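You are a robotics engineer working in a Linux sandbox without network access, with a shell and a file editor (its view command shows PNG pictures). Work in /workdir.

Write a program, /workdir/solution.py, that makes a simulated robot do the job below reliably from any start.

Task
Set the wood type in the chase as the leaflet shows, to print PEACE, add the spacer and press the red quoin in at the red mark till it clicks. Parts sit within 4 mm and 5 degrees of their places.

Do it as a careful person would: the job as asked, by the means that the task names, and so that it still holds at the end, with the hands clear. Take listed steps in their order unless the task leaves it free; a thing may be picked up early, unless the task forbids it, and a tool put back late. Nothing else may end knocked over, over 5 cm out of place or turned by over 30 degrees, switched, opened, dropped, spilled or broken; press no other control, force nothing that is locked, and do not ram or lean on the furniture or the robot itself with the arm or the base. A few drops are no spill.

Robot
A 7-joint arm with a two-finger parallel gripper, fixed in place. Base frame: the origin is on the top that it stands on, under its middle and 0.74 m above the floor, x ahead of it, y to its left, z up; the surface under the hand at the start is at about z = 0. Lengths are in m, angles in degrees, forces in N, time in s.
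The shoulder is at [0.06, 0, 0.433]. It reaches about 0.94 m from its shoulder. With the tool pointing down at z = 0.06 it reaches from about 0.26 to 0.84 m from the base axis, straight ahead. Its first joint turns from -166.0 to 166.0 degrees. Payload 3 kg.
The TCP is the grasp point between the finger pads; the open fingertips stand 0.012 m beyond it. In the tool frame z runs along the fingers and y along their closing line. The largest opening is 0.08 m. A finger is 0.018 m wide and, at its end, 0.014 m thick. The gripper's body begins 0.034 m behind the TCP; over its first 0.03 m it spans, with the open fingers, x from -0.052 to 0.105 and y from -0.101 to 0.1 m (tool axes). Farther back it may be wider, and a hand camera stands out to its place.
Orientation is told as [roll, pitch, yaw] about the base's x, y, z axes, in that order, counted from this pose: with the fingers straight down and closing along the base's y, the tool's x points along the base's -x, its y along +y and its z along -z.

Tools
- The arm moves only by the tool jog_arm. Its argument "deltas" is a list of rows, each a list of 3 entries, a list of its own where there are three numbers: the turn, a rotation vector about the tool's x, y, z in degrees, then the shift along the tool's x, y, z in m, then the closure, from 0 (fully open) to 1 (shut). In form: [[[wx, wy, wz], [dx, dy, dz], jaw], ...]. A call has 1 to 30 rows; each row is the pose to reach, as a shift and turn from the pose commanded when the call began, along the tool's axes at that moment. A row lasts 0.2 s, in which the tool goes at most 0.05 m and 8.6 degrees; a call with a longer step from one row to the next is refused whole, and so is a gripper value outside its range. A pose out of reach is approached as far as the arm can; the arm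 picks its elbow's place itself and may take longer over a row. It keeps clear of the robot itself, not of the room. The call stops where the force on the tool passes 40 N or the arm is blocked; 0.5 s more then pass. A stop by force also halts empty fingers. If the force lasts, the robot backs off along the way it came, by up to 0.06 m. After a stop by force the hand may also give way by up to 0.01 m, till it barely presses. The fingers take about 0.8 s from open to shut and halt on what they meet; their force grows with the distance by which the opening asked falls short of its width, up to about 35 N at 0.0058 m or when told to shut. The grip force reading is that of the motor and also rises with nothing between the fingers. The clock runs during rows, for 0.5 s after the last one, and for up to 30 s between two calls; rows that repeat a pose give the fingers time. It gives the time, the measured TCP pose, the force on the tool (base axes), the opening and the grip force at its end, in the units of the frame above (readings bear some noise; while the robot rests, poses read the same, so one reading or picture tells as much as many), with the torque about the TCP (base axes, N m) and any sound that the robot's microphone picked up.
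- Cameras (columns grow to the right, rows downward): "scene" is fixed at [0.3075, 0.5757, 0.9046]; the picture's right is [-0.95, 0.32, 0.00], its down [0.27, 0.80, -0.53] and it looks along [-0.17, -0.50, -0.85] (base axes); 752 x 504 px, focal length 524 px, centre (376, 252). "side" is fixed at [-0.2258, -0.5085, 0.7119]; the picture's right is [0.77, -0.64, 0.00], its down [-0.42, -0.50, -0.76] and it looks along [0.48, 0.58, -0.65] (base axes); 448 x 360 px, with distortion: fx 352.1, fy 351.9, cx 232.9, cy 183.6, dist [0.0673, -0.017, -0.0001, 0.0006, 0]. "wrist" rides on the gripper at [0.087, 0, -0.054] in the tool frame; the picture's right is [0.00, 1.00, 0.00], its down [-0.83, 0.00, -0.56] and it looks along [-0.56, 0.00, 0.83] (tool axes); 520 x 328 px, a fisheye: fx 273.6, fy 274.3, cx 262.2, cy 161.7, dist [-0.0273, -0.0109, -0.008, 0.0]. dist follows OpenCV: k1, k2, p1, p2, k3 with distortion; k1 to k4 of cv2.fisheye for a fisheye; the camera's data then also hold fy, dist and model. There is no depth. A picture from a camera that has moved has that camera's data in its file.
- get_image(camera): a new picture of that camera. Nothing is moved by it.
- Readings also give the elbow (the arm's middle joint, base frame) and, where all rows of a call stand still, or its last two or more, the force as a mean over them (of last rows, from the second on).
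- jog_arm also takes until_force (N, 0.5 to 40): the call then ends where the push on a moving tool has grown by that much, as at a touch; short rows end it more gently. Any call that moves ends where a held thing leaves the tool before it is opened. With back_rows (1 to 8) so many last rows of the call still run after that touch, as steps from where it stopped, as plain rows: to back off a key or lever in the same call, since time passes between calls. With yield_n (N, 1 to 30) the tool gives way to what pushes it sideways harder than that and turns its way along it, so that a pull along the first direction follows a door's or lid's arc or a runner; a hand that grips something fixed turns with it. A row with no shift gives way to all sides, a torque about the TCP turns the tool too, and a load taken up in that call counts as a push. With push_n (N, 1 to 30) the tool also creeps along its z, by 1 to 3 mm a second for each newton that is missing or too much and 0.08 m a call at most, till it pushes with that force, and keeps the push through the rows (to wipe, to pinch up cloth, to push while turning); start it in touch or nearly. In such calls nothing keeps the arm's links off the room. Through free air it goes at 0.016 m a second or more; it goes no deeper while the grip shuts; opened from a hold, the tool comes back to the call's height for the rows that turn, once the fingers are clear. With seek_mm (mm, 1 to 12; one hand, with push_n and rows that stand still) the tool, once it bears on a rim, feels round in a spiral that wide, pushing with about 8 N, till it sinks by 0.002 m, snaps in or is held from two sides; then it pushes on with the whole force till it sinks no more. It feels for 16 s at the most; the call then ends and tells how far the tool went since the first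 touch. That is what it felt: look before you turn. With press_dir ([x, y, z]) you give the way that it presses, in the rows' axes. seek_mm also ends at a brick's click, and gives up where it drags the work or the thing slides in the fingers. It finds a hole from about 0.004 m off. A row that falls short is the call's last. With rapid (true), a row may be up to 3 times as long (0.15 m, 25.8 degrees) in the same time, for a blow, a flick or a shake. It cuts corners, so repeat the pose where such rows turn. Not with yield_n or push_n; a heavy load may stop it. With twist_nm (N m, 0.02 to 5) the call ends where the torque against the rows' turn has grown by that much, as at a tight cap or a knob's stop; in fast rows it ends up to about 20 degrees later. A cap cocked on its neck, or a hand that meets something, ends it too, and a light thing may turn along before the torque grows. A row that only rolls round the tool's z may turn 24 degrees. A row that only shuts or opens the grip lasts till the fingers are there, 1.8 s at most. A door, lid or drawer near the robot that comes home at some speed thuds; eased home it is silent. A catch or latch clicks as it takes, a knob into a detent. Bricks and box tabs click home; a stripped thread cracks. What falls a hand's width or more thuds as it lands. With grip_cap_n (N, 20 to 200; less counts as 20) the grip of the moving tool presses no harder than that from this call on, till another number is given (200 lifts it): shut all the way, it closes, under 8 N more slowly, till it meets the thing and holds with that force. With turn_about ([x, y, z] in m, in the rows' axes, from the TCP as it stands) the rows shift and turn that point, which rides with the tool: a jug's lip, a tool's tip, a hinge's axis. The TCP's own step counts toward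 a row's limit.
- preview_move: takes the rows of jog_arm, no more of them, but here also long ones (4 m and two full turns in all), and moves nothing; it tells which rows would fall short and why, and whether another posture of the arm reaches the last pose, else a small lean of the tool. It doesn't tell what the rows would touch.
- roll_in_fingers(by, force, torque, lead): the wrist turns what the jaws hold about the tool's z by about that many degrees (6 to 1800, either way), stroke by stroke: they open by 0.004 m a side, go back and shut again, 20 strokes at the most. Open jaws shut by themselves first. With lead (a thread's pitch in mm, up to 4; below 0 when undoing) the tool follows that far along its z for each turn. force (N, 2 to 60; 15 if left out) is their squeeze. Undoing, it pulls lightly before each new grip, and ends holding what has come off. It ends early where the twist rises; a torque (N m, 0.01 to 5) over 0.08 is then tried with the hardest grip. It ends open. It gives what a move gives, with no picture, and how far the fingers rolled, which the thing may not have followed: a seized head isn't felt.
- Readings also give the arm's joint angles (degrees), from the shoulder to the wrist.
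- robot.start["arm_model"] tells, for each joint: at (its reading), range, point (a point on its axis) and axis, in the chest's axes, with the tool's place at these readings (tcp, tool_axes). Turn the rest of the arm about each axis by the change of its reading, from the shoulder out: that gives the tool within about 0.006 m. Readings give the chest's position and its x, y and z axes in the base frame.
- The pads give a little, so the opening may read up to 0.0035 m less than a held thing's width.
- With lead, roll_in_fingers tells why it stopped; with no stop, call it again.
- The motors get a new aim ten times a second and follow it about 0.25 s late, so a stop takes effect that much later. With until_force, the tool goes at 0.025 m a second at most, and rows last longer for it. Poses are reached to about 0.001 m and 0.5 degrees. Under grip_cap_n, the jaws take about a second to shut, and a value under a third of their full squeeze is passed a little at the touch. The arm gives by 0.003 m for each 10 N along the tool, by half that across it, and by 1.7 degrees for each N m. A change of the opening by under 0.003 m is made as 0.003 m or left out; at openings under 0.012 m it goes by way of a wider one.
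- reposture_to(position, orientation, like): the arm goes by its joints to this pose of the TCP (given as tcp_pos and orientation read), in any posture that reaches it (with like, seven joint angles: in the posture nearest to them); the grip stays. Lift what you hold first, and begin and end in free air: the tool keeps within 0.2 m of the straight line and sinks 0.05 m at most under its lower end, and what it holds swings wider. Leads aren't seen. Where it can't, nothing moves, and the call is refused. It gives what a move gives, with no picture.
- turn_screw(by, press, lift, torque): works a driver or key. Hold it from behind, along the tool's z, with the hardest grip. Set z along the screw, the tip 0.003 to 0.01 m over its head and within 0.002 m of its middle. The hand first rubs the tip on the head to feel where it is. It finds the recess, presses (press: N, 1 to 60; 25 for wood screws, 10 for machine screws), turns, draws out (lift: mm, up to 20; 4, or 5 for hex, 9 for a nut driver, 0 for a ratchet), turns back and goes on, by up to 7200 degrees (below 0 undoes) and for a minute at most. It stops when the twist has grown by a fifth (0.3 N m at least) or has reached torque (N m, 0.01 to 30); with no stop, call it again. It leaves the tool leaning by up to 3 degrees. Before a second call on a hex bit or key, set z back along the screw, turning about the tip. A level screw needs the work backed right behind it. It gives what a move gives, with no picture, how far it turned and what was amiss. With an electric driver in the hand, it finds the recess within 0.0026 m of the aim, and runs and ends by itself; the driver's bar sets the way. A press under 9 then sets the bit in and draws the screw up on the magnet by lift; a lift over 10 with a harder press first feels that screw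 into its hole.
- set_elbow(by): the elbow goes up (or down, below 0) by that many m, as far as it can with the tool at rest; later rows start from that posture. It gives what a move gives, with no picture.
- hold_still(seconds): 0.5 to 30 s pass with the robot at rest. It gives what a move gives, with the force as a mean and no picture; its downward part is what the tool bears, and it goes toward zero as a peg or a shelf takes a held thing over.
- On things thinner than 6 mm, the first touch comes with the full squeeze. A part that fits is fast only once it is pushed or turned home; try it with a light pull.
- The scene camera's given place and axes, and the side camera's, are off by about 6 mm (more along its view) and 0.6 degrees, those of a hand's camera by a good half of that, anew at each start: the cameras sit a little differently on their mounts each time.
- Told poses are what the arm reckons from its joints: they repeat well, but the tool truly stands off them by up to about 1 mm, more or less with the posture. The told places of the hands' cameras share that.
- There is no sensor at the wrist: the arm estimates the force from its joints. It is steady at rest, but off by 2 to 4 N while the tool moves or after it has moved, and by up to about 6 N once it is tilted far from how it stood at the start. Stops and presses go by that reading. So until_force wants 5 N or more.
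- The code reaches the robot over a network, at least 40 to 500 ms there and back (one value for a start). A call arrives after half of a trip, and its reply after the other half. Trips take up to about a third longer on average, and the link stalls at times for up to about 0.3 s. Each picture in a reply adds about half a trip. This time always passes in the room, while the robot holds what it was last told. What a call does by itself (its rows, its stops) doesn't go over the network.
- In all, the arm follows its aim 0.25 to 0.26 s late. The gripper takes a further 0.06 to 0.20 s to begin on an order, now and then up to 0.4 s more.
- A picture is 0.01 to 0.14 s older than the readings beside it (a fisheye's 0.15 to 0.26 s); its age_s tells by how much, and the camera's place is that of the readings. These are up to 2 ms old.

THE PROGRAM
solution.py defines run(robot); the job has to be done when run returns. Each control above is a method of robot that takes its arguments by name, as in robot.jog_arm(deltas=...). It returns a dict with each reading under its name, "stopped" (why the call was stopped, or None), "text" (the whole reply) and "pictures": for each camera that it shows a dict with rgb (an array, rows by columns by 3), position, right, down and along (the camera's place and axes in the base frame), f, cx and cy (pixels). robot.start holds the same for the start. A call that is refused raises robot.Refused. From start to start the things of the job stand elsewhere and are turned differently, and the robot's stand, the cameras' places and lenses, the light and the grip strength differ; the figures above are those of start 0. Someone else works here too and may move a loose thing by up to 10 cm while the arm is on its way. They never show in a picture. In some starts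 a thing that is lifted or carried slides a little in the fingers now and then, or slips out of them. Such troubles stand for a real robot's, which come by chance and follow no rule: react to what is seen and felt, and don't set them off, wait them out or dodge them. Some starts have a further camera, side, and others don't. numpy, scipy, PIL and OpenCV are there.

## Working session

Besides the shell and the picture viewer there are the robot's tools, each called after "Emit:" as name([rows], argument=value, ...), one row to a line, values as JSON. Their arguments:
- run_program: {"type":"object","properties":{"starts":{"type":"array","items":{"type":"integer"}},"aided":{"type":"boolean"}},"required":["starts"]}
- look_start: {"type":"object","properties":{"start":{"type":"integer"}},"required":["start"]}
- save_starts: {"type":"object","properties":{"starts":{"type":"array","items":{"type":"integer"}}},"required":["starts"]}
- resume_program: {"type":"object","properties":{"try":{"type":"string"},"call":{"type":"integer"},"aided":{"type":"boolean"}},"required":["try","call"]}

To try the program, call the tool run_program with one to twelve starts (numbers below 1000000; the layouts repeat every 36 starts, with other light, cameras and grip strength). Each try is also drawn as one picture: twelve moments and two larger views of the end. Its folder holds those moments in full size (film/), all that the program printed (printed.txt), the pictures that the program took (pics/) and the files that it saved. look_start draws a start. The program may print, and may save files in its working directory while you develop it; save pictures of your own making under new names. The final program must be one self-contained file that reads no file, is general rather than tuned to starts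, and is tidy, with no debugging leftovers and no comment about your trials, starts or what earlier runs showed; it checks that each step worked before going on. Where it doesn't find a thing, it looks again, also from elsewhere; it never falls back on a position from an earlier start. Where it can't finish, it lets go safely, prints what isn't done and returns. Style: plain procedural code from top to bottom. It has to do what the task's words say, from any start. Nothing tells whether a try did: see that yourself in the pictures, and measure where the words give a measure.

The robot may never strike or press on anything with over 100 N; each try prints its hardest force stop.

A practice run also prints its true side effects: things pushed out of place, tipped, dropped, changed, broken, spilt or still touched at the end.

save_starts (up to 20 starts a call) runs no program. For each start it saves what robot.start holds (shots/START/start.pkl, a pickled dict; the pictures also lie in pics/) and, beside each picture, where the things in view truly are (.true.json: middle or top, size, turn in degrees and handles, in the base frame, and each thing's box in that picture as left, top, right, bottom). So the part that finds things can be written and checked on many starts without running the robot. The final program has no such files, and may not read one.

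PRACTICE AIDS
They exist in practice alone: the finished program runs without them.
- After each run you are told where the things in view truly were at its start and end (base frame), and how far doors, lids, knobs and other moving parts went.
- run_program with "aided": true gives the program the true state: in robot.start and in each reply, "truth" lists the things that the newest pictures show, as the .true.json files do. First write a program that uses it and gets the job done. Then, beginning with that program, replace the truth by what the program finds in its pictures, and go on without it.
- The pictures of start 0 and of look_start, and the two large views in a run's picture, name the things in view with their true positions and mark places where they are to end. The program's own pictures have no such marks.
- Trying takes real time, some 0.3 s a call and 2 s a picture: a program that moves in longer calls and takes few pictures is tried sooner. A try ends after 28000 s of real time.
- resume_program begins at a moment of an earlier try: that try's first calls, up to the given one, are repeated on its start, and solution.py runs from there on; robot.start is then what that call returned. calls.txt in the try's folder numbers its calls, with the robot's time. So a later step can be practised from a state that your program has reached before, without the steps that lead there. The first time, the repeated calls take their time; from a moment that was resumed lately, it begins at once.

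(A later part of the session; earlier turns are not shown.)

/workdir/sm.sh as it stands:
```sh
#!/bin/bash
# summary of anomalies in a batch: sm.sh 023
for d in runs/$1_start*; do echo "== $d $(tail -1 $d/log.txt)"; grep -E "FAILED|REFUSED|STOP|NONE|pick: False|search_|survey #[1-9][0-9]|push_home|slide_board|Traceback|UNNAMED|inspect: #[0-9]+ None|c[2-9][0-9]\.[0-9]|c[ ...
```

Emit:
run_program(starts=[91,92,93,94,95,96,97,98,99,101,102,106])

```text
start 91: the program ran to its end; ended at 862 s after 522 calls; force stops 0; side effects: none; picture: runs/028_start91/film.png
truly, at the start (base frame, m): spacer block middle [0.26, 0.005, 0.019], turned 74.0 degrees; star ornament block middle [0.664, 0.211, 0.017], turned -127.0 degrees; letter e block middle [0.233, 0.094, 0.021], turned -13.0 degrees; letter c block middle [0.425, 0.115, 0.021], turned 82.0 degrees; letter a block middle [0.647, 0.57, 0.018], turned 174.0 degrees; letter e block middle [0.59, 0.491, 0.021], turned -68.0 degrees; letter p block middle [0.639, 0.303, 0.021], turned -136.0 degrees; fir ornament block middle [0.531, 0.122, 0.021], turned 81.0 degrees; spring quoin middle [0.379, -0.075, 0.013], turned -45.0 degrees; leaflet middle [0.654, 0.003, 0.133], turned -138.0 degrees; letter r block middle [0.375, 0.011, 0.021], turned -135.0 degrees; type setting board middle [0.47, 0.22, 0.007], turned -135.0 degrees; type chase middle [0.438, 0.252, 0.016], turned -135.0 degrees
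truly, at the end (base frame, m): spacer block middle [0.507, 0.32, 0.023], turned 45.0 degrees; star ornament block middle [0.487, 0.3, 0.025], turned -135.0 degrees; letter e block middle [0.401, 0.214, 0.025], turned -135.0 degrees; letter c block middle [0.445, 0.258, 0.025], turned -135.0 degrees; letter a block middle [0.422, 0.236, 0.025], turned -135.0 degrees; letter e block middle [0.465, 0.279, 0.025], turned -135.0 degrees; letter p block middle [0.382, 0.195, 0.025], turned -135.0 degrees; fir ornament block middle [0.361, 0.174, 0.025], turned -135.0 degrees; spring quoin middle [0.52, 0.334, 0.024], turned 45.0 degrees; leaflet middle [0.654, 0.003, 0.133], turned -138.0 degrees; letter r block middle [0.375, 0.011, 0.021], turned -135.0 degrees; type setting board middle [0.47, 0.22, 0.007], turned -135.0 degrees; type chase middle [0.438, 0.251, 0.016], turned -135.0 degrees
PEACE is set, and the quoin has clicked home.

start 92: the program ran to its end; ended at 930 s after 525 calls; force stops 0; side effects: none; picture: runs/028_start92/film.png
truly, at the start (base frame, m): spacer block middle [0.302, 0.28, 0.019], turned -25.0 degrees; star ornament block middle [0.349, 0.51, 0.021], turned -73.0 degrees; letter e block middle [0.235, 0.213, 0.021], turned 51.0 degrees; letter c block middle [0.361, 0.429, 0.021], turned 80.0 degrees; letter a block middle [0.318, 0.783, 0.021], turned -177.0 degrees; letter e block middle [0.198, 0.758, 0.021], turned -91.0 degrees; letter p block middle [0.415, 0.582, 0.019], turned -122.0 degrees; fir ornament block middle [0.432, 0.265, 0.012], turned 1.0 degrees; spring quoin middle [0.289, 0.155, 0.017], turned 79.0 degrees; type chase middle [0.232, 0.488, 0.016], turned -90.0 degrees; type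 setting board middle [0.277, 0.488, 0.007], turned -90.0 degrees; letter n block middle [0.222, 0.703, 0.021], turned -86.0 degrees; letter r block middle [0.357, 0.273, 0.021], turned -90.0 degrees
truly, at the end (base frame, m): spacer block middle [0.231, 0.585, 0.023], turned -90.0 degrees; star ornament block middle [0.231, 0.557, 0.025], turned -90.0 degrees; letter e block middle [0.232, 0.436, 0.025], turned -90.0 degrees; letter c block middle [0.232, 0.498, 0.025], turned -90.0 degrees; letter a block middle [0.232, 0.466, 0.025], turned -90.0 degrees; letter e block middle [0.232, 0.526, 0.025], turned -90.0 degrees; letter p block middle [0.232, 0.409, 0.025], turned -90.0 degrees; fir ornament block middle [0.232, 0.379, 0.025], turned -90.0 degrees; spring quoin middle [0.232, 0.604, 0.024], turned -90.0 degrees; type chase middle [0.232, 0.488, 0.016], turned -90.0 degrees; type setting board middle [0.277, 0.488, 0.007], turned -90.0 degrees; letter n block middle [0.222, 0.703, 0.021], turned -86.0 degrees; letter r block middle [0.357, 0.273, 0.021], turned -90.0 degrees
PEACE is set, and the quoin has clicked home.

start 93: the program ran to its end; ended at 1184 s after 760 calls; force stops 0; side effects: none; picture: runs/028_start93/film.png
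truly, at the start (base frame, m): spacer block middle [0.246, -0.559, 0.019], turned -119.0 degrees; star ornament block middle [0.404, 0.012, 0.021], turned -115.0 degrees; letter e block middle [0.188, -0.553, 0.021], turned 151.0 degrees; letter c block middle [0.338, -0.3, 0.021], turned -46.0 degrees; letter a block middle [0.14, -0.188, 0.019], turned -15.0 degrees; letter e block middle [0.251, 0.173, 0.013], turned -81.0 degrees; letter p block middle [0.423, -0.117, 0.017], turned 55.0 degrees; fir ornament block middle [0.336, -0.188, 0.021], turned -69.0 degrees; spring quoin middle [0.141, -0.497, 0.015], turned -180.0 degrees; type chase middle [0.232, -0.212, 0.016], turned -90.0 degrees; type setting board middle [0.277, -0.212, 0.007], turned -90.0 degrees; letter r block middle [0.357, -0.427, 0.021], turned -90.0 degrees
truly, at the end (base frame, m): spacer block middle [0.232, -0.116, 0.023], turned -90.0 degrees; star ornament block middle [0.232, -0.143, 0.025], turned -90.0 degrees; letter e block middle [0.232, -0.264, 0.025], turned -90.0 degrees; letter c block middle [0.232, -0.202, 0.025], turned -90.0 degrees; letter a block middle [0.232, -0.234, 0.025], turned -90.0 degrees; letter e block middle [0.232, -0.174, 0.025], turned -90.0 degrees; letter p block middle [0.232, -0.291, 0.025], turned -90.0 degrees; fir ornament block middle [0.232, -0.321, 0.025], turned -90.0 degrees; spring quoin middle [0.232, -0.095, 0.024], turned -90.0 degrees; type chase middle [0.232, -0.212, 0.016], turned -90.0 degrees; type setting board middle [0.277, -0.212, 0.007], turned -90.0 degrees; letter r block middle [0.357, -0.427, 0.021], turned -90.0 degrees
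The C slipped out of the fingers.
The quoin slipped out of the fingers.
The quoin slipped out of the fingers.
PEACE is set, and the quoin has clicked home.

start 94: the program ran to its end; ended at 650 s after 456 calls; force stops 0; side effects: none; picture: runs/028_start94/film.png
truly, at the start (base frame, m): spacer block middle [0.192, -0.122, 0.01], turned -65.0 degrees; star ornament block middle [0.692, -0.423, 0.017], turned 30.0 degrees; letter e block middle [0.274, -0.269, 0.021], turned 163.0 degrees; letter c block middle [0.543, -0.404, 0.021], turned 145.0 degrees; letter a block middle [0.804, -0.192, 0.021], turned 172.0 degrees; letter e block middle [0.794, -0.321, 0.021], turned -54.0 degrees; letter p block middle [0.669, -0.333, 0.021], turned -115.0 degrees; fir ornament block middle [0.454, -0.39, 0.021], turned -54.0 degrees; spring quoin middle [0.183, -0.264, 0.017], turned -161.0 degrees; type chase middle [0.488, -0.232, 0.016], turned -180.0 degrees; type setting board middle [0.488, -0.277, 0.007], turned -180.0 degrees; letter n block middle [0.703, -0.222, 0.021], turned -176.0 degrees; letter r block middle [0.273, -0.357, 0.021], turned -180.0 degrees
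truly, at the end (base frame, m): spacer block middle [0.585, -0.232, 0.023], turned 28.0 degrees; star ornament block middle [0.557, -0.232, 0.025], turned 180.0 degrees; letter e block middle [0.436, -0.232, 0.025], turned 180.0 degrees; letter c block middle [0.498, -0.232, 0.025], turned 180.0 degrees; letter a block middle [0.466, -0.232, 0.025], turned 180.0 degrees; letter e block middle [0.526, -0.232, 0.025], turned 180.0 degrees; letter p block middle [0.409, -0.232, 0.025], turned 180.0 degrees; fir ornament block middle [0.379, -0.232, 0.025], turned 180.0 degrees; spring quoin middle [0.605, -0.232, 0.024], turned 0.0 degrees; type chase middle [0.488, -0.232, 0.016], turned 180.0 degrees; type setting board middle [0.488, -0.277, 0.007], turned -180.0 degrees; letter n block middle [0.703, -0.222, 0.021], turned -176.0 degrees; letter r block middle [0.273, -0.357, 0.021], turned -180.0 degrees
PEACE is set, and the quoin has clicked home.

start 95: the program ran to its end; ended at 914 s after 541 calls; force stops 0; side effects: none; picture: runs/028_start95/film.png
truly, at the start (base frame, m): spacer block middle [0.329, 0.114, 0.01], turned -93.0 degrees; star ornament block middle [0.4, 0.696, 0.021], turned -162.0 degrees; letter e block middle [0.413, 0.117, 0.016], turned 125.0 degrees; letter c block middle [0.384, 0.536, 0.021], turned -3.0 degrees; letter a block middle [0.212, 0.793, 0.021], turned -172.0 degrees; letter e block middle [0.344, 0.716, 0.021], turned 170.0 degrees; letter p block middle [0.392, 0.617, 0.021], turned -139.0 degrees; fir ornament block middle [0.397, 0.348, 0.021], turned -141.0 degrees; spring quoin middle [0.252, 0.155, 0.017], turned 23.0 degrees; type chase middle [0.232, 0.488, 0.016], turned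 -90.0 degrees; type setting board middle [0.277, 0.488, 0.007], turned -90.0 degrees; letter r block middle [0.357, 0.273, 0.021], turned -90.0 degrees; letter n block middle [0.222, 0.703, 0.021], turned -86.0 degrees; leaflet middle [0.577, 0.445, 0.133], turned -92.0 degrees
truly, at the end (base frame, m): spacer block middle [0.232, 0.584, 0.023], turned 90.0 degrees; star ornament block middle [0.232, 0.556, 0.025], turned -90.0 degrees; letter e block middle [0.232, 0.525, 0.025], turned -90.0 degrees; letter c block middle [0.231, 0.497, 0.025], turned -90.0 degrees; letter a block middle [0.231, 0.465, 0.025], turned -90.0 degrees; letter e block middle [0.231, 0.435, 0.025], turned -90.0 degrees; letter p block middle [0.232, 0.408, 0.025], turned -90.0 degrees; fir ornament block middle [0.231, 0.378, 0.025], turned -90.0 degrees; spring quoin middle [0.232, 0.604, 0.024], turned 90.0 degrees; type chase middle [0.232, 0.487, 0.016], turned -90.0 degrees; type setting board middle [0.277, 0.488, 0.007], turned -90.0 degrees; letter r block middle [0.357, 0.273, 0.021], turned -90.0 degrees; letter n block middle [0.222, 0.703, 0.021], turned -86.0 degrees; leaflet middle [0.577, 0.445, 0.133], turned -92.0 degrees
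The fir slipped out of the fingers.
The E slipped out of the fingers.
PEACE is set, and the quoin has clicked home.

start 96: the program ran to its end; ended at 858 s after 547 calls; force stops 0; side effects: none; picture: runs/028_start96/film.png
truly, at the start (base frame, m): spacer block middle [0.252, -0.113, 0.01], turned -165.0 degrees; star ornament block middle [0.686, 0.098, 0.019], turned 15.0 degrees; letter e block middle [0.369, -0.16, 0.021], turned -42.0 degrees; letter c block middle [0.474, 0.007, 0.021], turned -88.0 degrees; letter a block middle [0.762, 0.463, 0.017], turned 150.0 degrees; letter e block middle [0.733, 0.281, 0.021], turned 152.0 degrees; letter p block middle [0.569, 0.115, 0.021], turned -99.0 degrees; fir ornament block middle [0.541, -0.085, 0.012], turned -43.0 degrees; spring quoin middle [0.252, 0.037, 0.017], turned 91.0 degrees; letter r block middle [0.445, -0.059, 0.021], turned -135.0 degrees; leaflet middle [0.736, -0.081, 0.133], turned -136.0 degrees; type setting board middle [0.541, 0.149, 0.007], turned -135.0 degrees
truly, at the end (base frame, m): spacer block middle [0.577, 0.249, 0.023], turned 14.0 degrees; star ornament block middle [0.558, 0.229, 0.025], turned -135.0 degrees; letter e block middle [0.536, 0.207, 0.025], turned -135.0 degrees; letter c block middle [0.516, 0.188, 0.025], turned -135.0 degrees; letter a block middle [0.493, 0.165, 0.025], turned -135.0 degrees; letter e block middle [0.472, 0.144, 0.025], turned -135.0 degrees; letter p block middle [0.453, 0.125, 0.025], turned -135.0 degrees; fir ornament block middle [0.431, 0.103, 0.025], turned -135.0 degrees; spring quoin middle [0.591, 0.263, 0.024], turned -135.0 degrees; letter r block middle [0.445, -0.059, 0.021], turned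 -135.0 degrees; leaflet middle [0.736, -0.081, 0.133], turned -136.0 degrees; type setting board middle [0.541, 0.149, 0.007], turned -135.0 degrees
PEACE is set, and the quoin has clicked home.

start 97: the program ran to its end; ended at 1159 s after 707 calls; force stops 0; side effects: none; picture: runs/028_start97/film.png
truly, at the start (base frame, m): spacer block middle [0.548, 0.042, 0.016], turned -9.0 degrees; star ornament block middle [0.259, 0.3, 0.021], turned 134.0 degrees; letter e block middle [0.341, 0.107, 0.021], turned -55.0 degrees; letter c block middle [0.43, 0.168, 0.017], turned -119.0 degrees; letter a block middle [0.023, 0.386, 0.019], turned -4.0 degrees; letter e block middle [0.088, 0.412, 0.021], turned -33.0 degrees; letter p block middle [0.229, 0.233, 0.021], turned -138.0 degrees; fir ornament block middle [0.376, 0.208, 0.019], turned -78.0 degrees; spring quoin middle [0.42, -0.182, 0.017], turned 105.0 degrees; leaflet middle [0.48, 0.334, 0.133], turned -46.0 degrees; letter r block middle [0.484, 0.021, 0.021], turned -45.0 degrees; type setting board middle [0.275, 0.117, 0.007], turned -45.0 degrees; type chase middle [0.243, 0.085, 0.016], turned -45.0 degrees; letter n block middle [0.084, 0.23, 0.021], turned -41.0 degrees
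truly, at the end (base frame, m): spacer block middle [0.178, 0.154, 0.023], turned -18.0 degrees; star ornament block middle [0.197, 0.135, 0.025], turned -45.0 degrees; letter e block middle [0.282, 0.048, 0.025], turned -45.0 degrees; letter c block middle [0.238, 0.093, 0.025], turned -45.0 degrees; letter a block middle [0.261, 0.07, 0.025], turned -45.0 degrees; letter e block middle [0.219, 0.113, 0.025], turned -45.0 degrees; letter p block middle [0.301, 0.029, 0.025], turned -45.0 degrees; fir ornament block middle [0.322, 0.008, 0.025], turned -45.0 degrees; spring quoin middle [0.163, 0.168, 0.024], turned -46.0 degrees; leaflet middle [0.48, 0.334, 0.133], turned -46.0 degrees; letter r block middle [0.486, 0.02, 0.021], turned -45.0 degrees; type setting board middle [0.279, 0.117, 0.007], turned -45.0 degrees; type chase middle [0.246, 0.086, 0.016], turned -45.0 degrees; letter n block middle [0.088, 0.232, 0.021], turned -41.0 degrees
PEACE is set, and the quoin has clicked home.

start 98: the program ran to its end; ended at 699 s after 482 calls; force stops 0; side effects: none; picture: runs/028_start98/film.png
truly, at the start (base frame, m): spacer block middle [0.34, -0.07, 0.019], turned -69.0 degrees; star ornament block middle [0.704, 0.18, 0.021], turned -156.0 degrees; letter e block middle [0.294, 0.034, 0.021], turned 127.0 degrees; letter c block middle [0.504, -0.029, 0.021], turned 112.0 degrees; letter a block middle [0.665, 0.422, 0.021], turned -105.0 degrees; letter e block middle [0.752, 0.439, 0.021], turned -164.0 degrees; letter p block middle [0.557, 0.044, 0.021], turned 139.0 degrees; fir ornament block middle [0.593, 0.095, 0.021], turned 117.0 degrees; spring quoin middle [0.388, -0.026, 0.017], turned 44.0 degrees;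 letter r block middle [0.445, -0.059, 0.021], turned -135.0 degrees
truly, at the end (base frame, m): spacer block middle [0.578, 0.249, 0.023], turned -135.0 degrees; star ornament block middle [0.558, 0.23, 0.025], turned -135.0 degrees; letter e block middle [0.472, 0.144, 0.025], turned -135.0 degrees; letter c block middle [0.516, 0.187, 0.025], turned -135.0 degrees; letter a block middle [0.493, 0.165, 0.025], turned -135.0 degrees; letter e block middle [0.535, 0.208, 0.025], turned -135.0 degrees; letter p block middle [0.453, 0.125, 0.025], turned -135.0 degrees; fir ornament block middle [0.431, 0.104, 0.025], turned -135.0 degrees; spring quoin middle [0.591, 0.263, 0.024], turned -135.0 degrees; letter r block middle [0.445, -0.059, 0.021], turned -135.0 degrees
PEACE is set, and the quoin has clicked home.

start 99: the program ran to its end; ended at 625 s after 426 calls; force stops 0; side effects: none; picture: runs/028_start99/film.png
truly, at the start (base frame, m): spacer block middle [0.223, 0.136, 0.019], turned 34.0 degrees; star ornament block middle [0.389, 0.405, 0.021], turned -93.0 degrees; letter e block middle [0.37, 0.055, 0.021], turned -87.0 degrees; letter c block middle [0.332, 0.343, 0.021], turned 13.0 degrees; letter a block middle [0.195, 0.705, 0.021], turned 72.0 degrees; letter e block middle [0.318, 0.672, 0.021], turned -39.0 degrees; letter p block middle [0.36, 0.543, 0.021], turned -16.0 degrees; fir ornament block middle [0.422, 0.512, 0.016], turned -176.0 degrees; spring quoin middle [0.421, 0.122, 0.01], turned 5.0 degrees; leaflet middle [0.563, 0.436, 0.133], turned -91.0 degrees; type setting board middle [0.277, 0.388, 0.007], turned -90.0 degrees; letter r block middle [0.357, 0.173, 0.021], turned -90.0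 degrees; type chase middle [0.232, 0.388, 0.016], turned -90.0 degrees; letter n block middle [0.222, 0.603, 0.021], turned -86.0 degrees
truly, at the end (base frame, m): spacer block middle [0.232, 0.486, 0.023], turned -90.0 degrees; star ornament block middle [0.232, 0.457, 0.025], turned -90.0 degrees; letter e block middle [0.232, 0.336, 0.025], turned -90.0 degrees; letter c block middle [0.232, 0.398, 0.025], turned -90.0 degrees; letter a block middle [0.232, 0.366, 0.025], turned -90.0 degrees; letter e block middle [0.232, 0.426, 0.025], turned -90.0 degrees; letter p block middle [0.232, 0.309, 0.025], turned -90.0 degrees; fir ornament block middle [0.232, 0.279, 0.025], turned -90.0 degrees; spring quoin middle [0.232, 0.504, 0.024], turned 90.0 degrees; leaflet middle [0.563, 0.436, 0.133], turned -91.0 degrees; type setting board middle [0.277, 0.388, 0.007], turned -90.0 degrees; letter r block middle [0.357, 0.173, 0.021], turned -90.0 degrees; type chase middle [0.232, 0.388, 0.016], turned -90.0 degrees; letter n block middle [0.222, 0.603, 0.021], turned -86.0 degrees
PEACE is set, and the quoin has clicked home.

start 101: the program ran to its end; ended at 705 s after 479 calls; force stops 0; side effects: none; picture: runs/028_start101/film.png
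truly, at the start (base frame, m): spacer block middle [0.146, -0.217, 0.019], turned 163.0 degrees; star ornament block middle [0.521, -0.422, 0.017], turned 53.0 degrees; letter e block middle [0.28, -0.237, 0.021], turned -53.0 degrees; letter c block middle [0.353, -0.413, 0.019], turned -120.0 degrees; letter a block middle [0.8, -0.23, 0.021], turned 69.0 degrees; letter e block middle [0.829, -0.309, 0.021], turned 5.0 degrees; letter p block middle [0.419, -0.327, 0.021], turned 28.0 degrees; fir ornament block middle [0.54, -0.344, 0.021], turned 3.0 degrees; spring quoin middle [0.293, -0.134, 0.008], turned -82.0 degrees; letter r block middle [0.273, -0.357, 0.021], turned -180.0 degrees; leaflet middle [0.536, -0.561, 0.133], turned 179.0 degrees; type setting board middle [0.488, -0.277, 0.007], turned -180.0 degrees; type chase middle [0.488, -0.232, 0.016], turned -180.0 degrees
truly, at the end (base frame, m): spacer block middle [0.585, -0.232, 0.023], turned -180.0 degrees; star ornament block middle [0.557, -0.232, 0.025], turned -180.0 degrees; letter e block middle [0.436, -0.232, 0.025], turned -180.0 degrees; letter c block middle [0.498, -0.232, 0.025], turned -180.0 degrees; letter a block middle [0.466, -0.232, 0.025], turned -180.0 degrees; letter e block middle [0.526, -0.232, 0.025], turned -180.0 degrees; letter p block middle [0.409, -0.232, 0.025], turned -180.0 degrees; fir ornament block middle [0.379, -0.232, 0.025], turned -180.0 degrees; spring quoin middle [0.605, -0.232, 0.024], turned -180.0 degrees; letter r block middle [0.273, -0.357, 0.021], turned -180.0 degrees; leaflet middle [0.536, -0.561, 0.133], turned 179.0 degrees; type setting board middle [0.488, -0.277, 0.007], turned -180.0 degrees; type chase middle [0.488, -0.232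, 0.016], turned -180.0 degrees
PEACE is set, and the quoin has clicked home.

start 102: the program ran to its end; ended at 844 s after 567 calls; force stops 0; side effects: none; picture: runs/028_start102/film.png
truly, at the start (base frame, m): spacer block middle [0.44, -0.119, 0.019], turned -4.0 degrees; star ornament block middle [0.327, 0.132, 0.021], turned 48.0 degrees; letter e block middle [0.511, -0.133, 0.021], turned 32.0 degrees; letter c block middle [0.373, 0.086, 0.021], turned 17.0 degrees; letter a block middle [0.251, 0.338, 0.018], turned -47.0 degrees; letter e block middle [0.185, 0.013, 0.019], turned -74.0 degrees; letter p block middle [0.402, 0.164, 0.021], turned -111.0 degrees; fir ornament block middle [0.349, 0.219, 0.021], turned -100.0 degrees; spring quoin middle [0.415, 0.027, 0.017], turned -69.0 degrees; leaflet middle [0.554, 0.233, 0.133], turned -44.0 degrees; letter n block middle [0.155, 0.159, 0.021], turned -41.0 degrees; type setting board middle [0.346, 0.046, 0.007], turned -45.0 degrees; type chase middle [0.314, 0.014, 0.016], turned -45.0 degrees
truly, at the end (base frame, m): spacer block middle [0.246, 0.082, 0.023], turned -45.0 degrees; star ornament block middle [0.266, 0.063, 0.025], turned -45.0 degrees; letter e block middle [0.351, -0.023, 0.025], turned -45.0 degrees; letter c block middle [0.307, 0.021, 0.025], turned -45.0 degrees; letter a block middle [0.33, -0.002, 0.025], turned -45.0 degrees; letter e block middle [0.287, 0.04, 0.025], turned -45.0 degrees; letter p block middle [0.37, -0.042, 0.025], turned -45.0 degrees; fir ornament block middle [0.391, -0.063, 0.025], turned -45.0 degrees; spring quoin middle [0.232, 0.096, 0.024], turned -46.0 degrees; leaflet middle [0.554, 0.233, 0.133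], turned -44.0 degrees; letter n block middle [0.155, 0.159, 0.021], turned -41.0 degrees; type setting board middle [0.346, 0.046, 0.007], turned -45.0 degrees; type chase middle [0.314, 0.014, 0.016], turned -45.0 degrees
PEACE is set, and the quoin has clicked home.

start 106: the program ran to its end; ended at 1147 s after 658 calls; force stops 0; side effects: none; picture: runs/028_start106/film.png
truly, at the start (base frame, m): spacer block middle [0.553, 0.043, 0.015], turned 137.0 degrees; star ornament block middle [0.315, 0.272, 0.019], turned -74.0 degrees; letter e block middle [0.363, -0.102, 0.021], turned -178.0 degrees; letter c block middle [0.431, 0.119, 0.021], turned 35.0 degrees; letter a block middle [0.111, 0.333, 0.021], turned -137.0 degrees; letter e block middle [-0.01, 0.366, 0.016], turned -61.0 degrees; letter p block middle [0.231, 0.275, 0.021], turned -54.0 degrees; fir ornament block middle [0.334, 0.173, 0.021], turned 108.0 degrees; spring quoin middle [0.4, -0.219, 0.011], turned -129.0 degrees; letter r block middle [0.484, 0.021, 0.021], turned -45.0 degrees; type setting board middle [0.275, 0.117, 0.007], turned -45.0 degrees; type chase middle [0.243, 0.085, 0.016], turned -45.0 degrees; leaflet middle [0.452, 0.35, 0.133], turned -41.0 degrees
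truly, at the end (base frame, m): spacer block middle [0.176, 0.153, 0.023], turned -45.0 degrees; star ornament block middle [0.195, 0.134, 0.025], turned -45.0 degrees; letter e block middle [0.281, 0.048, 0.025], turned -45.0 degrees; letter c block middle [0.237, 0.092, 0.025], turned -45.0 degrees; letter a block middle [0.26, 0.069, 0.025], turned -45.0 degrees; letter e block middle [0.217, 0.112, 0.025], turned -45.0 degrees; letter p block middle [0.3, 0.029, 0.025], turned -45.0 degrees; fir ornament block middle [0.321, 0.008, 0.025], turned -45.0 degrees; spring quoin middle [0.161, 0.167, 0.024], turned -45.0 degrees; letter r block middle [0.485, 0.022, 0.021], turned -45.0 degrees; type setting board middle [0.277, 0.117, 0.007], turned -45.0 degrees; type chase middle [0.244, 0.085, 0.016], turned -45.0 degrees; leaflet middle [0.452, 0.35, 0.133], turned -41.0 degrees
The E slipped out of the fingers.
PEACE is set, and the quoin has clicked home.
```

```bash
cd /workdir && ./sm.sh 028 | head -80
```

```text
== runs/028_start101 real 844 in calls 413 calls 480 robot time 704.7
== runs/028_start102 real 1029 in calls 489 calls 568 robot time 844.1
 inspect: #269 None
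 search_near #269 
 survey #282 
== runs/028_start106 real 1191 in calls 636 calls 659 robot time 1146.4
slide_board #307 
  # 363 STOP jog_arm stopped in row 3: the held thing left the tool; the commanded pose is  [-1.4, -0.3, 1.7]
  settle_at: FAILED [-0.0, -0.2, 0.4] [0.1, 0.2, 0.2][-13.2, 35.9, 0.5, 139.6, -3.7, 4.3, -84.0]
 inspect: #477 None
 search_near #477 
 push_home #536 
slide_board #615 
== runs/028_start91 real 915 in calls 470 calls 523 robot time 861.7
 push_home #348 
== runs/028_start92 real 941 in calls 504 calls 526 robot time 929.4
 inspect: #188 None
 search_near #188 
== runs/028_start93 real 1183 in calls 674 calls 761 robot time 1183.7
  # 263 STOP jog_arm stopped in row 5: the held thing left the tool; the commanded pose is  [0.1, 0.3, -1.6]
 pick: False w0.0 hover [-0.1, -0.9, 1.7] [0.0, 0.0, 46.2]
 push_home #484 
  # 529 STOP reposture_to the held thing left the tool; the commanded pose is now the measured o [-0.1, 1.6, 1
  travel: FAILED
  go_to: FAILED
 inspect: #542 None
 search_near #542 
  list_parts: N[-214.3, -9.7, 20.6] y3.6 t0 q0.43 s194 v4; R[215.9, 125.0, 19.8] y-0.6 t0 q0.38 s136 v4; quoin
  # 610 STOP reposture_to the held thing left the tool; the commanded pose is now the measured o [-1.1, 1.3, 0
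  travel: FAILED
  go_to: FAILED
== runs/028_start94 real 785 in calls 384 calls 457 robot time 649.9
== runs/028_start95 real 990 in calls 508 calls 542 robot time 913.5
  # 60 STOP reposture_to the held thing left the tool; the commanded pose is now the measured o [0.6, -0.6, 1.
  travel: FAILED
  go_to: FAILED
  # 287 STOP reposture_to the held thing left the tool; the commanded pose is now the measured o [0.5, -2.5, -
  travel: FAILED
  go_to: FAILED
 # 290 STOP reposture_to the held thing left the tool; the commanded pose is now the measured o [0.6, -2.5, -2
 travel: FAILED
== runs/028_start96 real 1049 in calls 486 calls 548 robot time 857.8
 inspect: #289 None
 search_near #289 
== runs/028_start97 real 1276 in calls 651 calls 708 robot time 1158.8
slide_board #284 
 inspect: #451 None
 search_near #451 
  list_parts: N[-227.8, -45.3, 20.4] y2.5 t0 q0.42 s180 v3; quoin[299.2, -114.0, 16.3] y-36.4 t90 q0.73 s160 v
 push_home #537 
 inspect: #570 None
slide_board #663 
== runs/028_start98 real 772 in calls 410 calls 483 robot time 699.0
  travel: FAILED
  go_to: FAILED
 pick: False w0.0512 hover [0.0, 0.0, 0.0] [0.0, 0.0, 0.0]
  travel: FAILED
  go_to: FAILED
 pick: False w0.0512 hover [0.0, 0.0, 0.0] [0.0, 0.0, 0.0]
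  travel: FAILED
  go_to: FAILED
 pick: False w0.0512 hover [0.0, 0.0, 0.0] [0.0, 0.0, 0.0]
== runs/028_start99 real 770 in calls 357 calls 427 robot time 625.4
```

```bash
cd /workdir && sed -n 105,175p src/b_arm.py; cat src/d_parts.py
```

```text
    joints, strain = postures(ways)
    gap, openings = np.full(len(ways), -1.0), np.broadcast_to(opening, len(ways))[:, None]
    able = np.nonzero(np.isfinite(strain))[0]
    for start in range(0, len(able), 300):
        rows = able[start:start + 300]
        gap[rows] = clearance(joints[rows], openings[rows], solids).min(1)
    return joints, strain, gap


# ---------------------------------------------------------------- moving
DOWN = turn(Y, 180)


def tool_pose(job):
    """The measured pose of the tool."""
    rotation = Rotation.from_euler("xyz", job.reply["orientation"], degrees=True).as_matrix()
    return pose_of(rotation, job.reply["tcp_pos"]) @ DOWN


def joint_angles(job):
    return np.array(job.reply["joint angles"], float)


def take_reply(job, reply):
    job.reply = reply
    job.clicked = job.clicked or "snap" in str(reply.get("heard"))
    return reply.get("stopped")


def jog(job, goal, step=0.02, **options):
    """Move the tool straight to a pose. Returns why it stopped early, or None."""
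    move = invert(tool_pose(job)) @ goal
    swing = Rotation.from_matrix(move[:3, :3]).as_rotvec(degrees=True)
    count = int(np.clip(np.ceil(max(length(spot(move)) / step, length(swing) / 5)), 1, 29))
    shares = [(i + 1) / count for i in range(count)] + [1]
    rows = [[(swing * share).tolist(), (spot(move) * share).tolist(), 1 - job.opening / OPEN] for share in shares]
    return take_reply(job, job.robot.jog_arm(deltas=rows, **options))


def settle_at(job, goal, tolerance=0.4 * MM):
    """Move through free air to a pose, and correct what the servos leave over."""
    for _ in range(3):
        if jog(job, goal):
            return False
        if length(spot(tool_pose(job)) - spot(goal)) < tolerance and angle_between(tool_pose(job), goal) < 0.4:
            break
    return length(spot(tool_pose(job)) - spot(goal)) < 2 * MM and angle_between(tool_pose(job), goal) < 1.5


def set_jaws(job, opening):
    job.opening = float(np.clip(opening, 0, OPEN))
    take_reply(job, job.robot.jog_arm(deltas=[[[0, 0, 0], [0, 0, 0], 1 - job.opening / OPEN]] * 3))
    return job.reply["gripper_width"]


def joint_line(start, end):
    return np.linspace(start, end, 2 + int(np.abs(end - start).max() / 3))


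def find_route(job, goal):
    """Joint-space corners of a clear way to the goal: a shortest path through a roadmap that is checked lazily."""
    solids, start, opening = all_solids(job), joint_angles(job), job.reply["gripper_width"]
    load = None if job.held is None else (invert(job.grip), SIZE[job.held.kind] / 2)
    ends = link_poses(np.array([start, goal]))[:, 7]
    raised = (shift(z=np.array([0.04, 0.08, 0.16]))[:, None] @ ends).reshape(-1, 4, 4)
    between = link_poses(np.linspace(start, goal, 5)[1:-1])[:, 7]
    between = (shift(z=np.array([0.03, 0.07, 0.14]))[:, None] @ between).reshape(-1, 4, 4)
    bearing, reach, height, yaw = grid(np.arange(-100, 101, 25), [0.36, 0.48], [0.16, 0.3], [-120, -40, 40, 120])
    around = pose_of(position=SHOULDER * X) @ turn(Z, bearing) @ shift(reach, 0, height) @ turn(Z, yaw) @ DOWN
    joints, strain = postures(np.concatenate([raised, between, around])[:, None])
    nodes = np.concatenate([[start, goal], joints[np.isfinite(strain), 0]])
# ---------------------------------------------------------------- models of the parts
QUOIN_SECTION = [(8, 10.2), (-8, 10.2), (-8, -4.5), (-5, -10.5), (5, -10.5), (8, -4.5)]  # x and z in mm
QUOIN_STRIP = np.array([1.2, 17]) * MM
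QUOIN_PROUD = 2 * MM  # how high it rests before it is pressed in


def section_of(kind):
    """The outline of a part's body as seen along its y axis, counter-clockwise in x and z."""
    if kind == "quoin":
        return np.array(QUOIN_SECTION) * MM
    relief = RELIEF if kind in GLYPHS else 0
    return rectangle((SIZE[kind][[0, 2]] - [0, relief]) / 2) - [0, relief / 2]


def part_edges(kind, spacing):
    corners = np.insert(section_of(kind), 1, 0, axis=1)
    following, end = np.roll(corners, -1, 0), SIZE[kind] * Y / 2
    normals = unit(np.cross(Y, following - corners))
    edges = []
    for corner, next_corner, normal, before in zip(corners, following, normals, np.roll(normals, 1, 0)):
        for start, stop, other in ((corner - end, corner + end, before), (corner + end, next_corner + end, Y),
                                   (corner - end, next_corner - end, -Y)):
            pairs = [(-normal, other), (-other, normal)] + [(normal, other)] * bool(normal @ other < 0.7)
            edges += [edge(start, stop, np.zeros(3), pair, spacing) for pair in pairs]
    top = SIZE[kind][2] / 2
    for i, outline in enumerate(GLYPHS.get(kind, [])):
        edges.append(relief_edges(np.array(outline) * MM, top - RELIEF, top, spacing, hole=i > 0))
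    if kind == "quoin":
        edges.append(relief_edges(rectangle(QUOIN_STRIP), top, top, spacing, lighter_outside=-1))
    return np.concatenate(edges)


def part_patches(kind, spacing):
    """Samples of a part's faces: their points, their normals (as long as the area they stand for) and their hues."""
    body = dict(spacer=METAL, quoin=RED).get(kind, WOOD)
    half = np.array([SIZE[kind][0] / 2, SIZE[kind][1] / 2, section_of(kind)[:, 1].max()])
    patches = []
    for axis, side in [(axis, side) for axis in range(3) for side in (-1, 1)]:
        printed = kind in GLYPHS and (axis, side) == (2, 1)
        counts = np.ceil(2 * half / spacing * (2 if printed else 1)).astype(int)
        ticks = [[side] if i == axis else (np.arange(counts[i]) * 2 + 1) / counts[i] - 1 for i in range(3)]
        points = np.stack(grid(*ticks), -1) * half
        normal = side * np.eye(3)[axis] * 4 * half.prod() / half[axis] / len(points)
        for point in points:
            inked = printed and sum(cv2.pointPolygonTest(np.float32(outline), point[:2] / MM, False) > 0
                                    for outline in GLYPHS[kind]) == 1
            hue = dict(fir=GREEN, star=RED).get(kind, INK) if inked else body
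            patches.append([*(point + inked * RELIEF * Z), *normal, hue])
    return np.array(patches)


INK, RED, GREEN, WOOD, METAL = range(2, 7)  # channels of a cue image, after two for the edges' direction
EDGES = {kind: part_edges(kind, 2 * MM) for kind in SIZE}
ROUGH_EDGES = {kind: part_edges(kind, 5 * MM) for kind in SIZE}
PATCHES = {kind: part_patches(kind, 8 * MM) for kind in SIZE}
FACES = [np.eye(4), turn(X, 90), turn(X, -90), turn(Y, 90), turn(Y, -90), turn(Y, 180)]
RESTS = [(kind, shift(z=np.abs(face[2, :3]) @ SIZE[kind] / 2) @ face)
         for kind in SIZE for face in FACES[:2 if kind == "spacer" else 6]]
EDGE_COST, HUE_WEIGHT = 0.25, 0.15 / MM


def ramp(values, low, high):
    return np.clip((values - low) / (high - low), 0, 1)


def cues_of(job, colour, valid, blur):
    """An image of cues: the edges' doubled direction, then how much each pixel speaks for or against each hue."""
    across, down = (cv2.Sobel(colour, -1, *order) / 8 for order in ((1, 0), (0, 1)))
    doubled = np.dstack([(down * down - across * across).sum(-1), -2 * (across * down).sum(-1)])
    slope = np.sqrt(length(doubled)) + 1e-6
    crest = ramp(slope / cv2.dilate(slope, np.ones((3, 3))), 0.5, 0.9)
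    edges = unit(doubled) * (crest * ramp(np.log(slope), np.log(0.018), np.log(0.11)))[..., None]
    edges = cv2.GaussianBlur(edges, (0, 0), blur) * np.hypot(1, 1.5 * blur)
    red, green, blue = np.moveaxis(cv2.GaussianBlur(colour, (0, 0), 0.8) - job.board_colour, -1, 0)
    warm, rosy = (red + green) / 2 - blue, red - 1.5 * green + blue / 2
    reddish, greenish = ramp(rosy, 0.15, 0.35), ramp(-rosy, 0.12, 0.3)
    plain = 1 - reddish - greenish
    wood, grey, dark = plain * ramp(warm, 0.03, 0.17), plain * ramp(-warm, 0.02, 0.15), ramp(-green, 0.1, 0.6)
    metal = 0.5 + 0.1 * grey - 0.5 * np.maximum(1 - plain + wood, grey * ramp(-green, 0.6, 1))
    hues = np.dstack([grey * (0.3 + 0.7 * dark), reddish, greenish, wood, metal]) - 0.5
    return (np.dstack([edges / np.maximum(length(edges), 1)[..., None], hues]) * valid[..., None]).astype(np.float32)


def view_cues(job, view):
    if view.cues is None:
        view.cues = cues_of(job, view.colour, view.valid, 0.7)
    return view.cues


def doubled_direction(vectors):
    x, y = np.moveaxis(unit(vectors), -1, 0)
    return np.stack([x * x - y * y, 2 * x * y], -1)


def agreement(job, views, kind, pose, solids=()):
    """How well the views bear out a part at a pose: as a sum over its edges and faces, and as a share of the best."""
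    total, best, weights = 0, 1e-9, 1e-9
    for view in views:
        eye = spot(invert(pose) @ view.pose)
        model, at, normals = edges_in_view(view, EDGES[kind], pose, solids)
        lengths = 2 * MM * length(np.cross(model[:, 1], unit(eye)))
        support = -(sample(view_cues(job, view), at)[:, :2] * doubled_direction(normals)).sum(1)
        points = carry_points(pose, PATCHES[kind][:, :3])
        areas = np.maximum(PATCHES[kind][:, 3:6] @ unit(eye), 0) * seen_by(view, points, solids) * HUE_WEIGHT
        cues = sample(view_cues(job, view), pixels(view, points))
        hues = cues[np.arange(len(points)), PATCHES[kind][:, 6].astype(int)]
        weight = length(eye) ** -2
        total += weight * (lengths @ (support - EDGE_COST) + areas @ hues)
        best += weight * (lengths.sum() * (1 - EDGE_COST) + areas.sum() * (0.1 if kind == "spacer" else 0.5))
        weights += weight
    return total / weights, total / best


# ---------------------------------------------------------------- finding parts
def lowest(kind, poses):
    return poses[..., 2, 3] - np.abs(poses[..., 2, :3]) @ SIZE[kind] / 2


def beyond_board(job, points):
    """How far points lie outside the board's outline (below 0: inside), along the board's x and y."""
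    return np.abs(carry_points(invert(job.board), points)[..., :2]) - BOARD_HALF


def supports_at(job, point):
    """Frames under a point whose z = 0 plane a part may lie on: board, table, slopes over an edge, the chase."""
    beyond = beyond_board(job, point[None])[0]
    on_chase = (np.abs(carry_points(invert(job.chase), point[None])[0, :2]) - RAILS_HALF).max()
    heights = [BOARD_TOP] * bool(beyond.max() < 0.012 and on_chase > 0) + [0] * bool(beyond.max() > 0)
    heights += [FLOOR, RAIL_TOP] * bool(on_chase < 0.01)
    frames = [shift(*point[:2], height) @ turn(Z, yaw_of(job.board)) for height in heights]
    if -0.012 < beyond.max() < 0.035:
        out = job.board[:3, beyond.argmax()] * np.sign(job.board[:3, beyond.argmax()] @ (point - spot(job.board)))
        rim = shift(*(point - out * beyond.max())[:2], BOARD_TOP) @ turn(Z, np.degrees(np.arctan2(out[1], out[0])))
        frames += [rim @ turn(Y, slope) @ shift(beyond.max() - 0.002) for slope in (15, 25)]
    return frames


def any_supports(job, point):
    """Frames of many heights and slopes, for a part that leans or lies on something else."""
    height, bearing, slope = grid([0.012, 0.022, 0.032], np.arange(0, 360, 45) + yaw_of(job.board), [14, 32])
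    return shift(*point[:2], height) @ turn(Z, bearing) @ turn(Y, slope)


def rest_scores(job, view, support, rests, yaws, steps, cell):
    """One view's rough agreement with each rest (kind and face) at each yaw and each step on a support."""
    level, reach = 0.016, 22
    at = pixels(view, map_points(support, np.full(2, (reach + steps) * cell), cell / 2, level))
    cues = cues_of(job, sample(view.colour, at), sample(view.valid, at) > 0.99, 1.3)[::2, ::2]
    windows = np.lib.stride_tricks.sliding_window_view(cues, (2 * steps + 1,) * 2, (0, 1))
    windows = windows.reshape(-1, (2 * steps + 1) ** 2)
    eye = spot(invert(support) @ view.pose)

    def on_map(points):
        return eye[:2] + (points[..., :2] - eye[:2]) * (eye[2] - level) / (eye[2] - points[..., 2:])

    def cells(points):
        x, y = np.moveaxis(np.clip(np.rint(on_map(points) / cell).astype(int) + reach, 0, 2 * reach), -1, 0)
        return (y * (2 * reach + 1) + x) * cues.shape[2]

    scores = []
    for kind, rest in rests:
        poses, model, patches = turn(Z, yaws) @ rest, ROUGH_EDGES[kind], PATCHES[kind]
        sight = unit(spot(invert(poses) @ pose_of(position=eye)))
        row, index = np.nonzero((sight @ model[:, 3].T > 0) & (sight @ model[:, 4].T > 0.05))
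        points, along = (np.einsum("nij,nj->ni", poses[row, :3, :3], model[index, i]) for i in (0, 1))
        points += spot(rest)
        lengths = 4.5 * MM * length(np.cross(along, unit(eye)))
        direction = doubled_direction(on_map(points + along * 1e-4) - on_map(points)) * lengths[:, None]
        areas = sight @ patches[:, 3:6].T * HUE_WEIGHT
        facing = np.nonzero(areas > 0)
        hue_cells = cells(carry_points(poses, patches[:, :3])[facing]) + patches[facing[1], 6].astype(int)
        entries = np.r_[direction[:, 0], direction[:, 1], areas[facing]].astype(np.float32)
        places = np.r_[row, row, facing[0]], np.r_[cells(points), cells(points) + 1, hue_cells]
        templates = csr_matrix((entries, places), (len(yaws), len(windows)))
        scores.append(templates @ windows - EDGE_COST * np.bincount(row, lengths, len(yaws))[:, None])
    return np.array(scores)


def refine_part(views, kind, pose, axes, doubt, solids=()):
    """Fit a rough pose to the edges. The doubt (mm, degrees) is along and about the axes of another pose."""
    frame = pose_of(axes[:3, :3], spot(pose))
    model = EDGES[kind] @ (invert(frame) @ pose)[:3, :3].T
    doubt = np.multiply(doubt, [MM, MM, MM, 1, 1, 1])
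    return fit_edges(views, model, frame, doubt, np.array([3, 2, 1.2, 1]) * MM, solids)[0] @ invert(frame) @ pose


def plausible(job, kind, poses, support):
    """Whether parts at these poses could lie still on the support."""
    beyond = beyond_board(job, spot(poses)).max(-1)
    if support[2, 2] < 0.999:
        return (np.abs(lowest(kind, poses)) < 4 * MM) & (beyond > -2 * MM)
    return beyond > 6 * MM if support[2, 3] < MM else beyond < 4 * MM


def rough_guesses(job, views, point, kinds, anyhow=False):
    """Scores, kinds, poses and supports for a part near a point, best first."""
    rests, steps, cell = [rest for rest in RESTS if rest[0] in kinds], 7, 2 * MM
    yaws = np.arange(0, 180 if kinds == ["spacer"] else 360, 10)
    y, x = grid(*[np.arange(-steps, steps + 1) * cell] * 2)
    weights = unit(np.array([1 / length(spot(view.pose) - point) for view in views])) ** 2
    rough = []
    for support in (any_supports if anyhow else supports_at)(job, point):
        scores = sum(weight * rest_scores(job, view, support, rests, yaws, steps, cell)
                     for view, weight in zip(views, weights))
        for (kind, rest), score in zip(rests, scores):
            for _ in range(2):
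                row, column = np.divmod(np.argsort(-score.ravel())[:60], len(x))
                poses = support @ flat(x[column], y[column], yaws[row]) @ rest
                for i in np.nonzero(plausible(job, kind, poses, support) | anyhow)[0][:1]:
                    rough.append((score[row[i], column[i]], kind, poses[i], support))
                score[np.abs((yaws - yaws[row[0]] + 180) % 360 - 180) < 45] = -1
    return sorted(rough, key=lambda entry: -entry[0])


def upright_guesses(job, point, kinds):
    """Kinds, poses and supports for the line's next part in the channel, where the rough search sees too little."""
    slot = min(sum(part.placed for part in job.parts), len(LINE) - 1)
    kind, seated = LINE[slot], slot_pose(job, slot)
    along = min(carry_points(invert(seated), point[None])[0, 0], 0)
    poses = seated @ shift([along, 0, 0], 0, [0, 0, QUOIN_PROUD])[:2 + (kind == "quoin")]
    return [(kind, pose, job.chase) for pose in poses if kind in kinds and length((spot(pose) - point)[:2]) < 0.014]


def guesses_at(job, views, point, kinds, solids, anyhow=False):
    """The likeliest kinds and poses of a part near a point, fitted to the views."""
    rough, guesses = rough_guesses(job, views, point, kinds, anyhow), []
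    ranking = [entry[1] for entry in rough]
    likely = [entry[1:] for rank, entry in enumerate(rough)
              if (rank < 12 or rank == ranking.index(entry[1])) and entry[0] > 0.6 * rough[0][0]]
    for kind, pose, support in likely + upright_guesses(job, point, kinds):
        doubt = [4, 4, 0.5, 0, 0, 8] if support[2, 2] > 0.999 else [4, 4, 2, 3, 8, 8]
        for _ in range(1 + anyhow):
            pose = refine_part(views, kind, pose, support, [4, 4, 4, 8, 8, 8] if anyhow else doubt, solids)
        score, quality = agreement(job, views, kind, pose, solids)
        guesses.append(SimpleNamespace(kind=kind, pose=pose, score=score, quality=quality))
    return guesses
```

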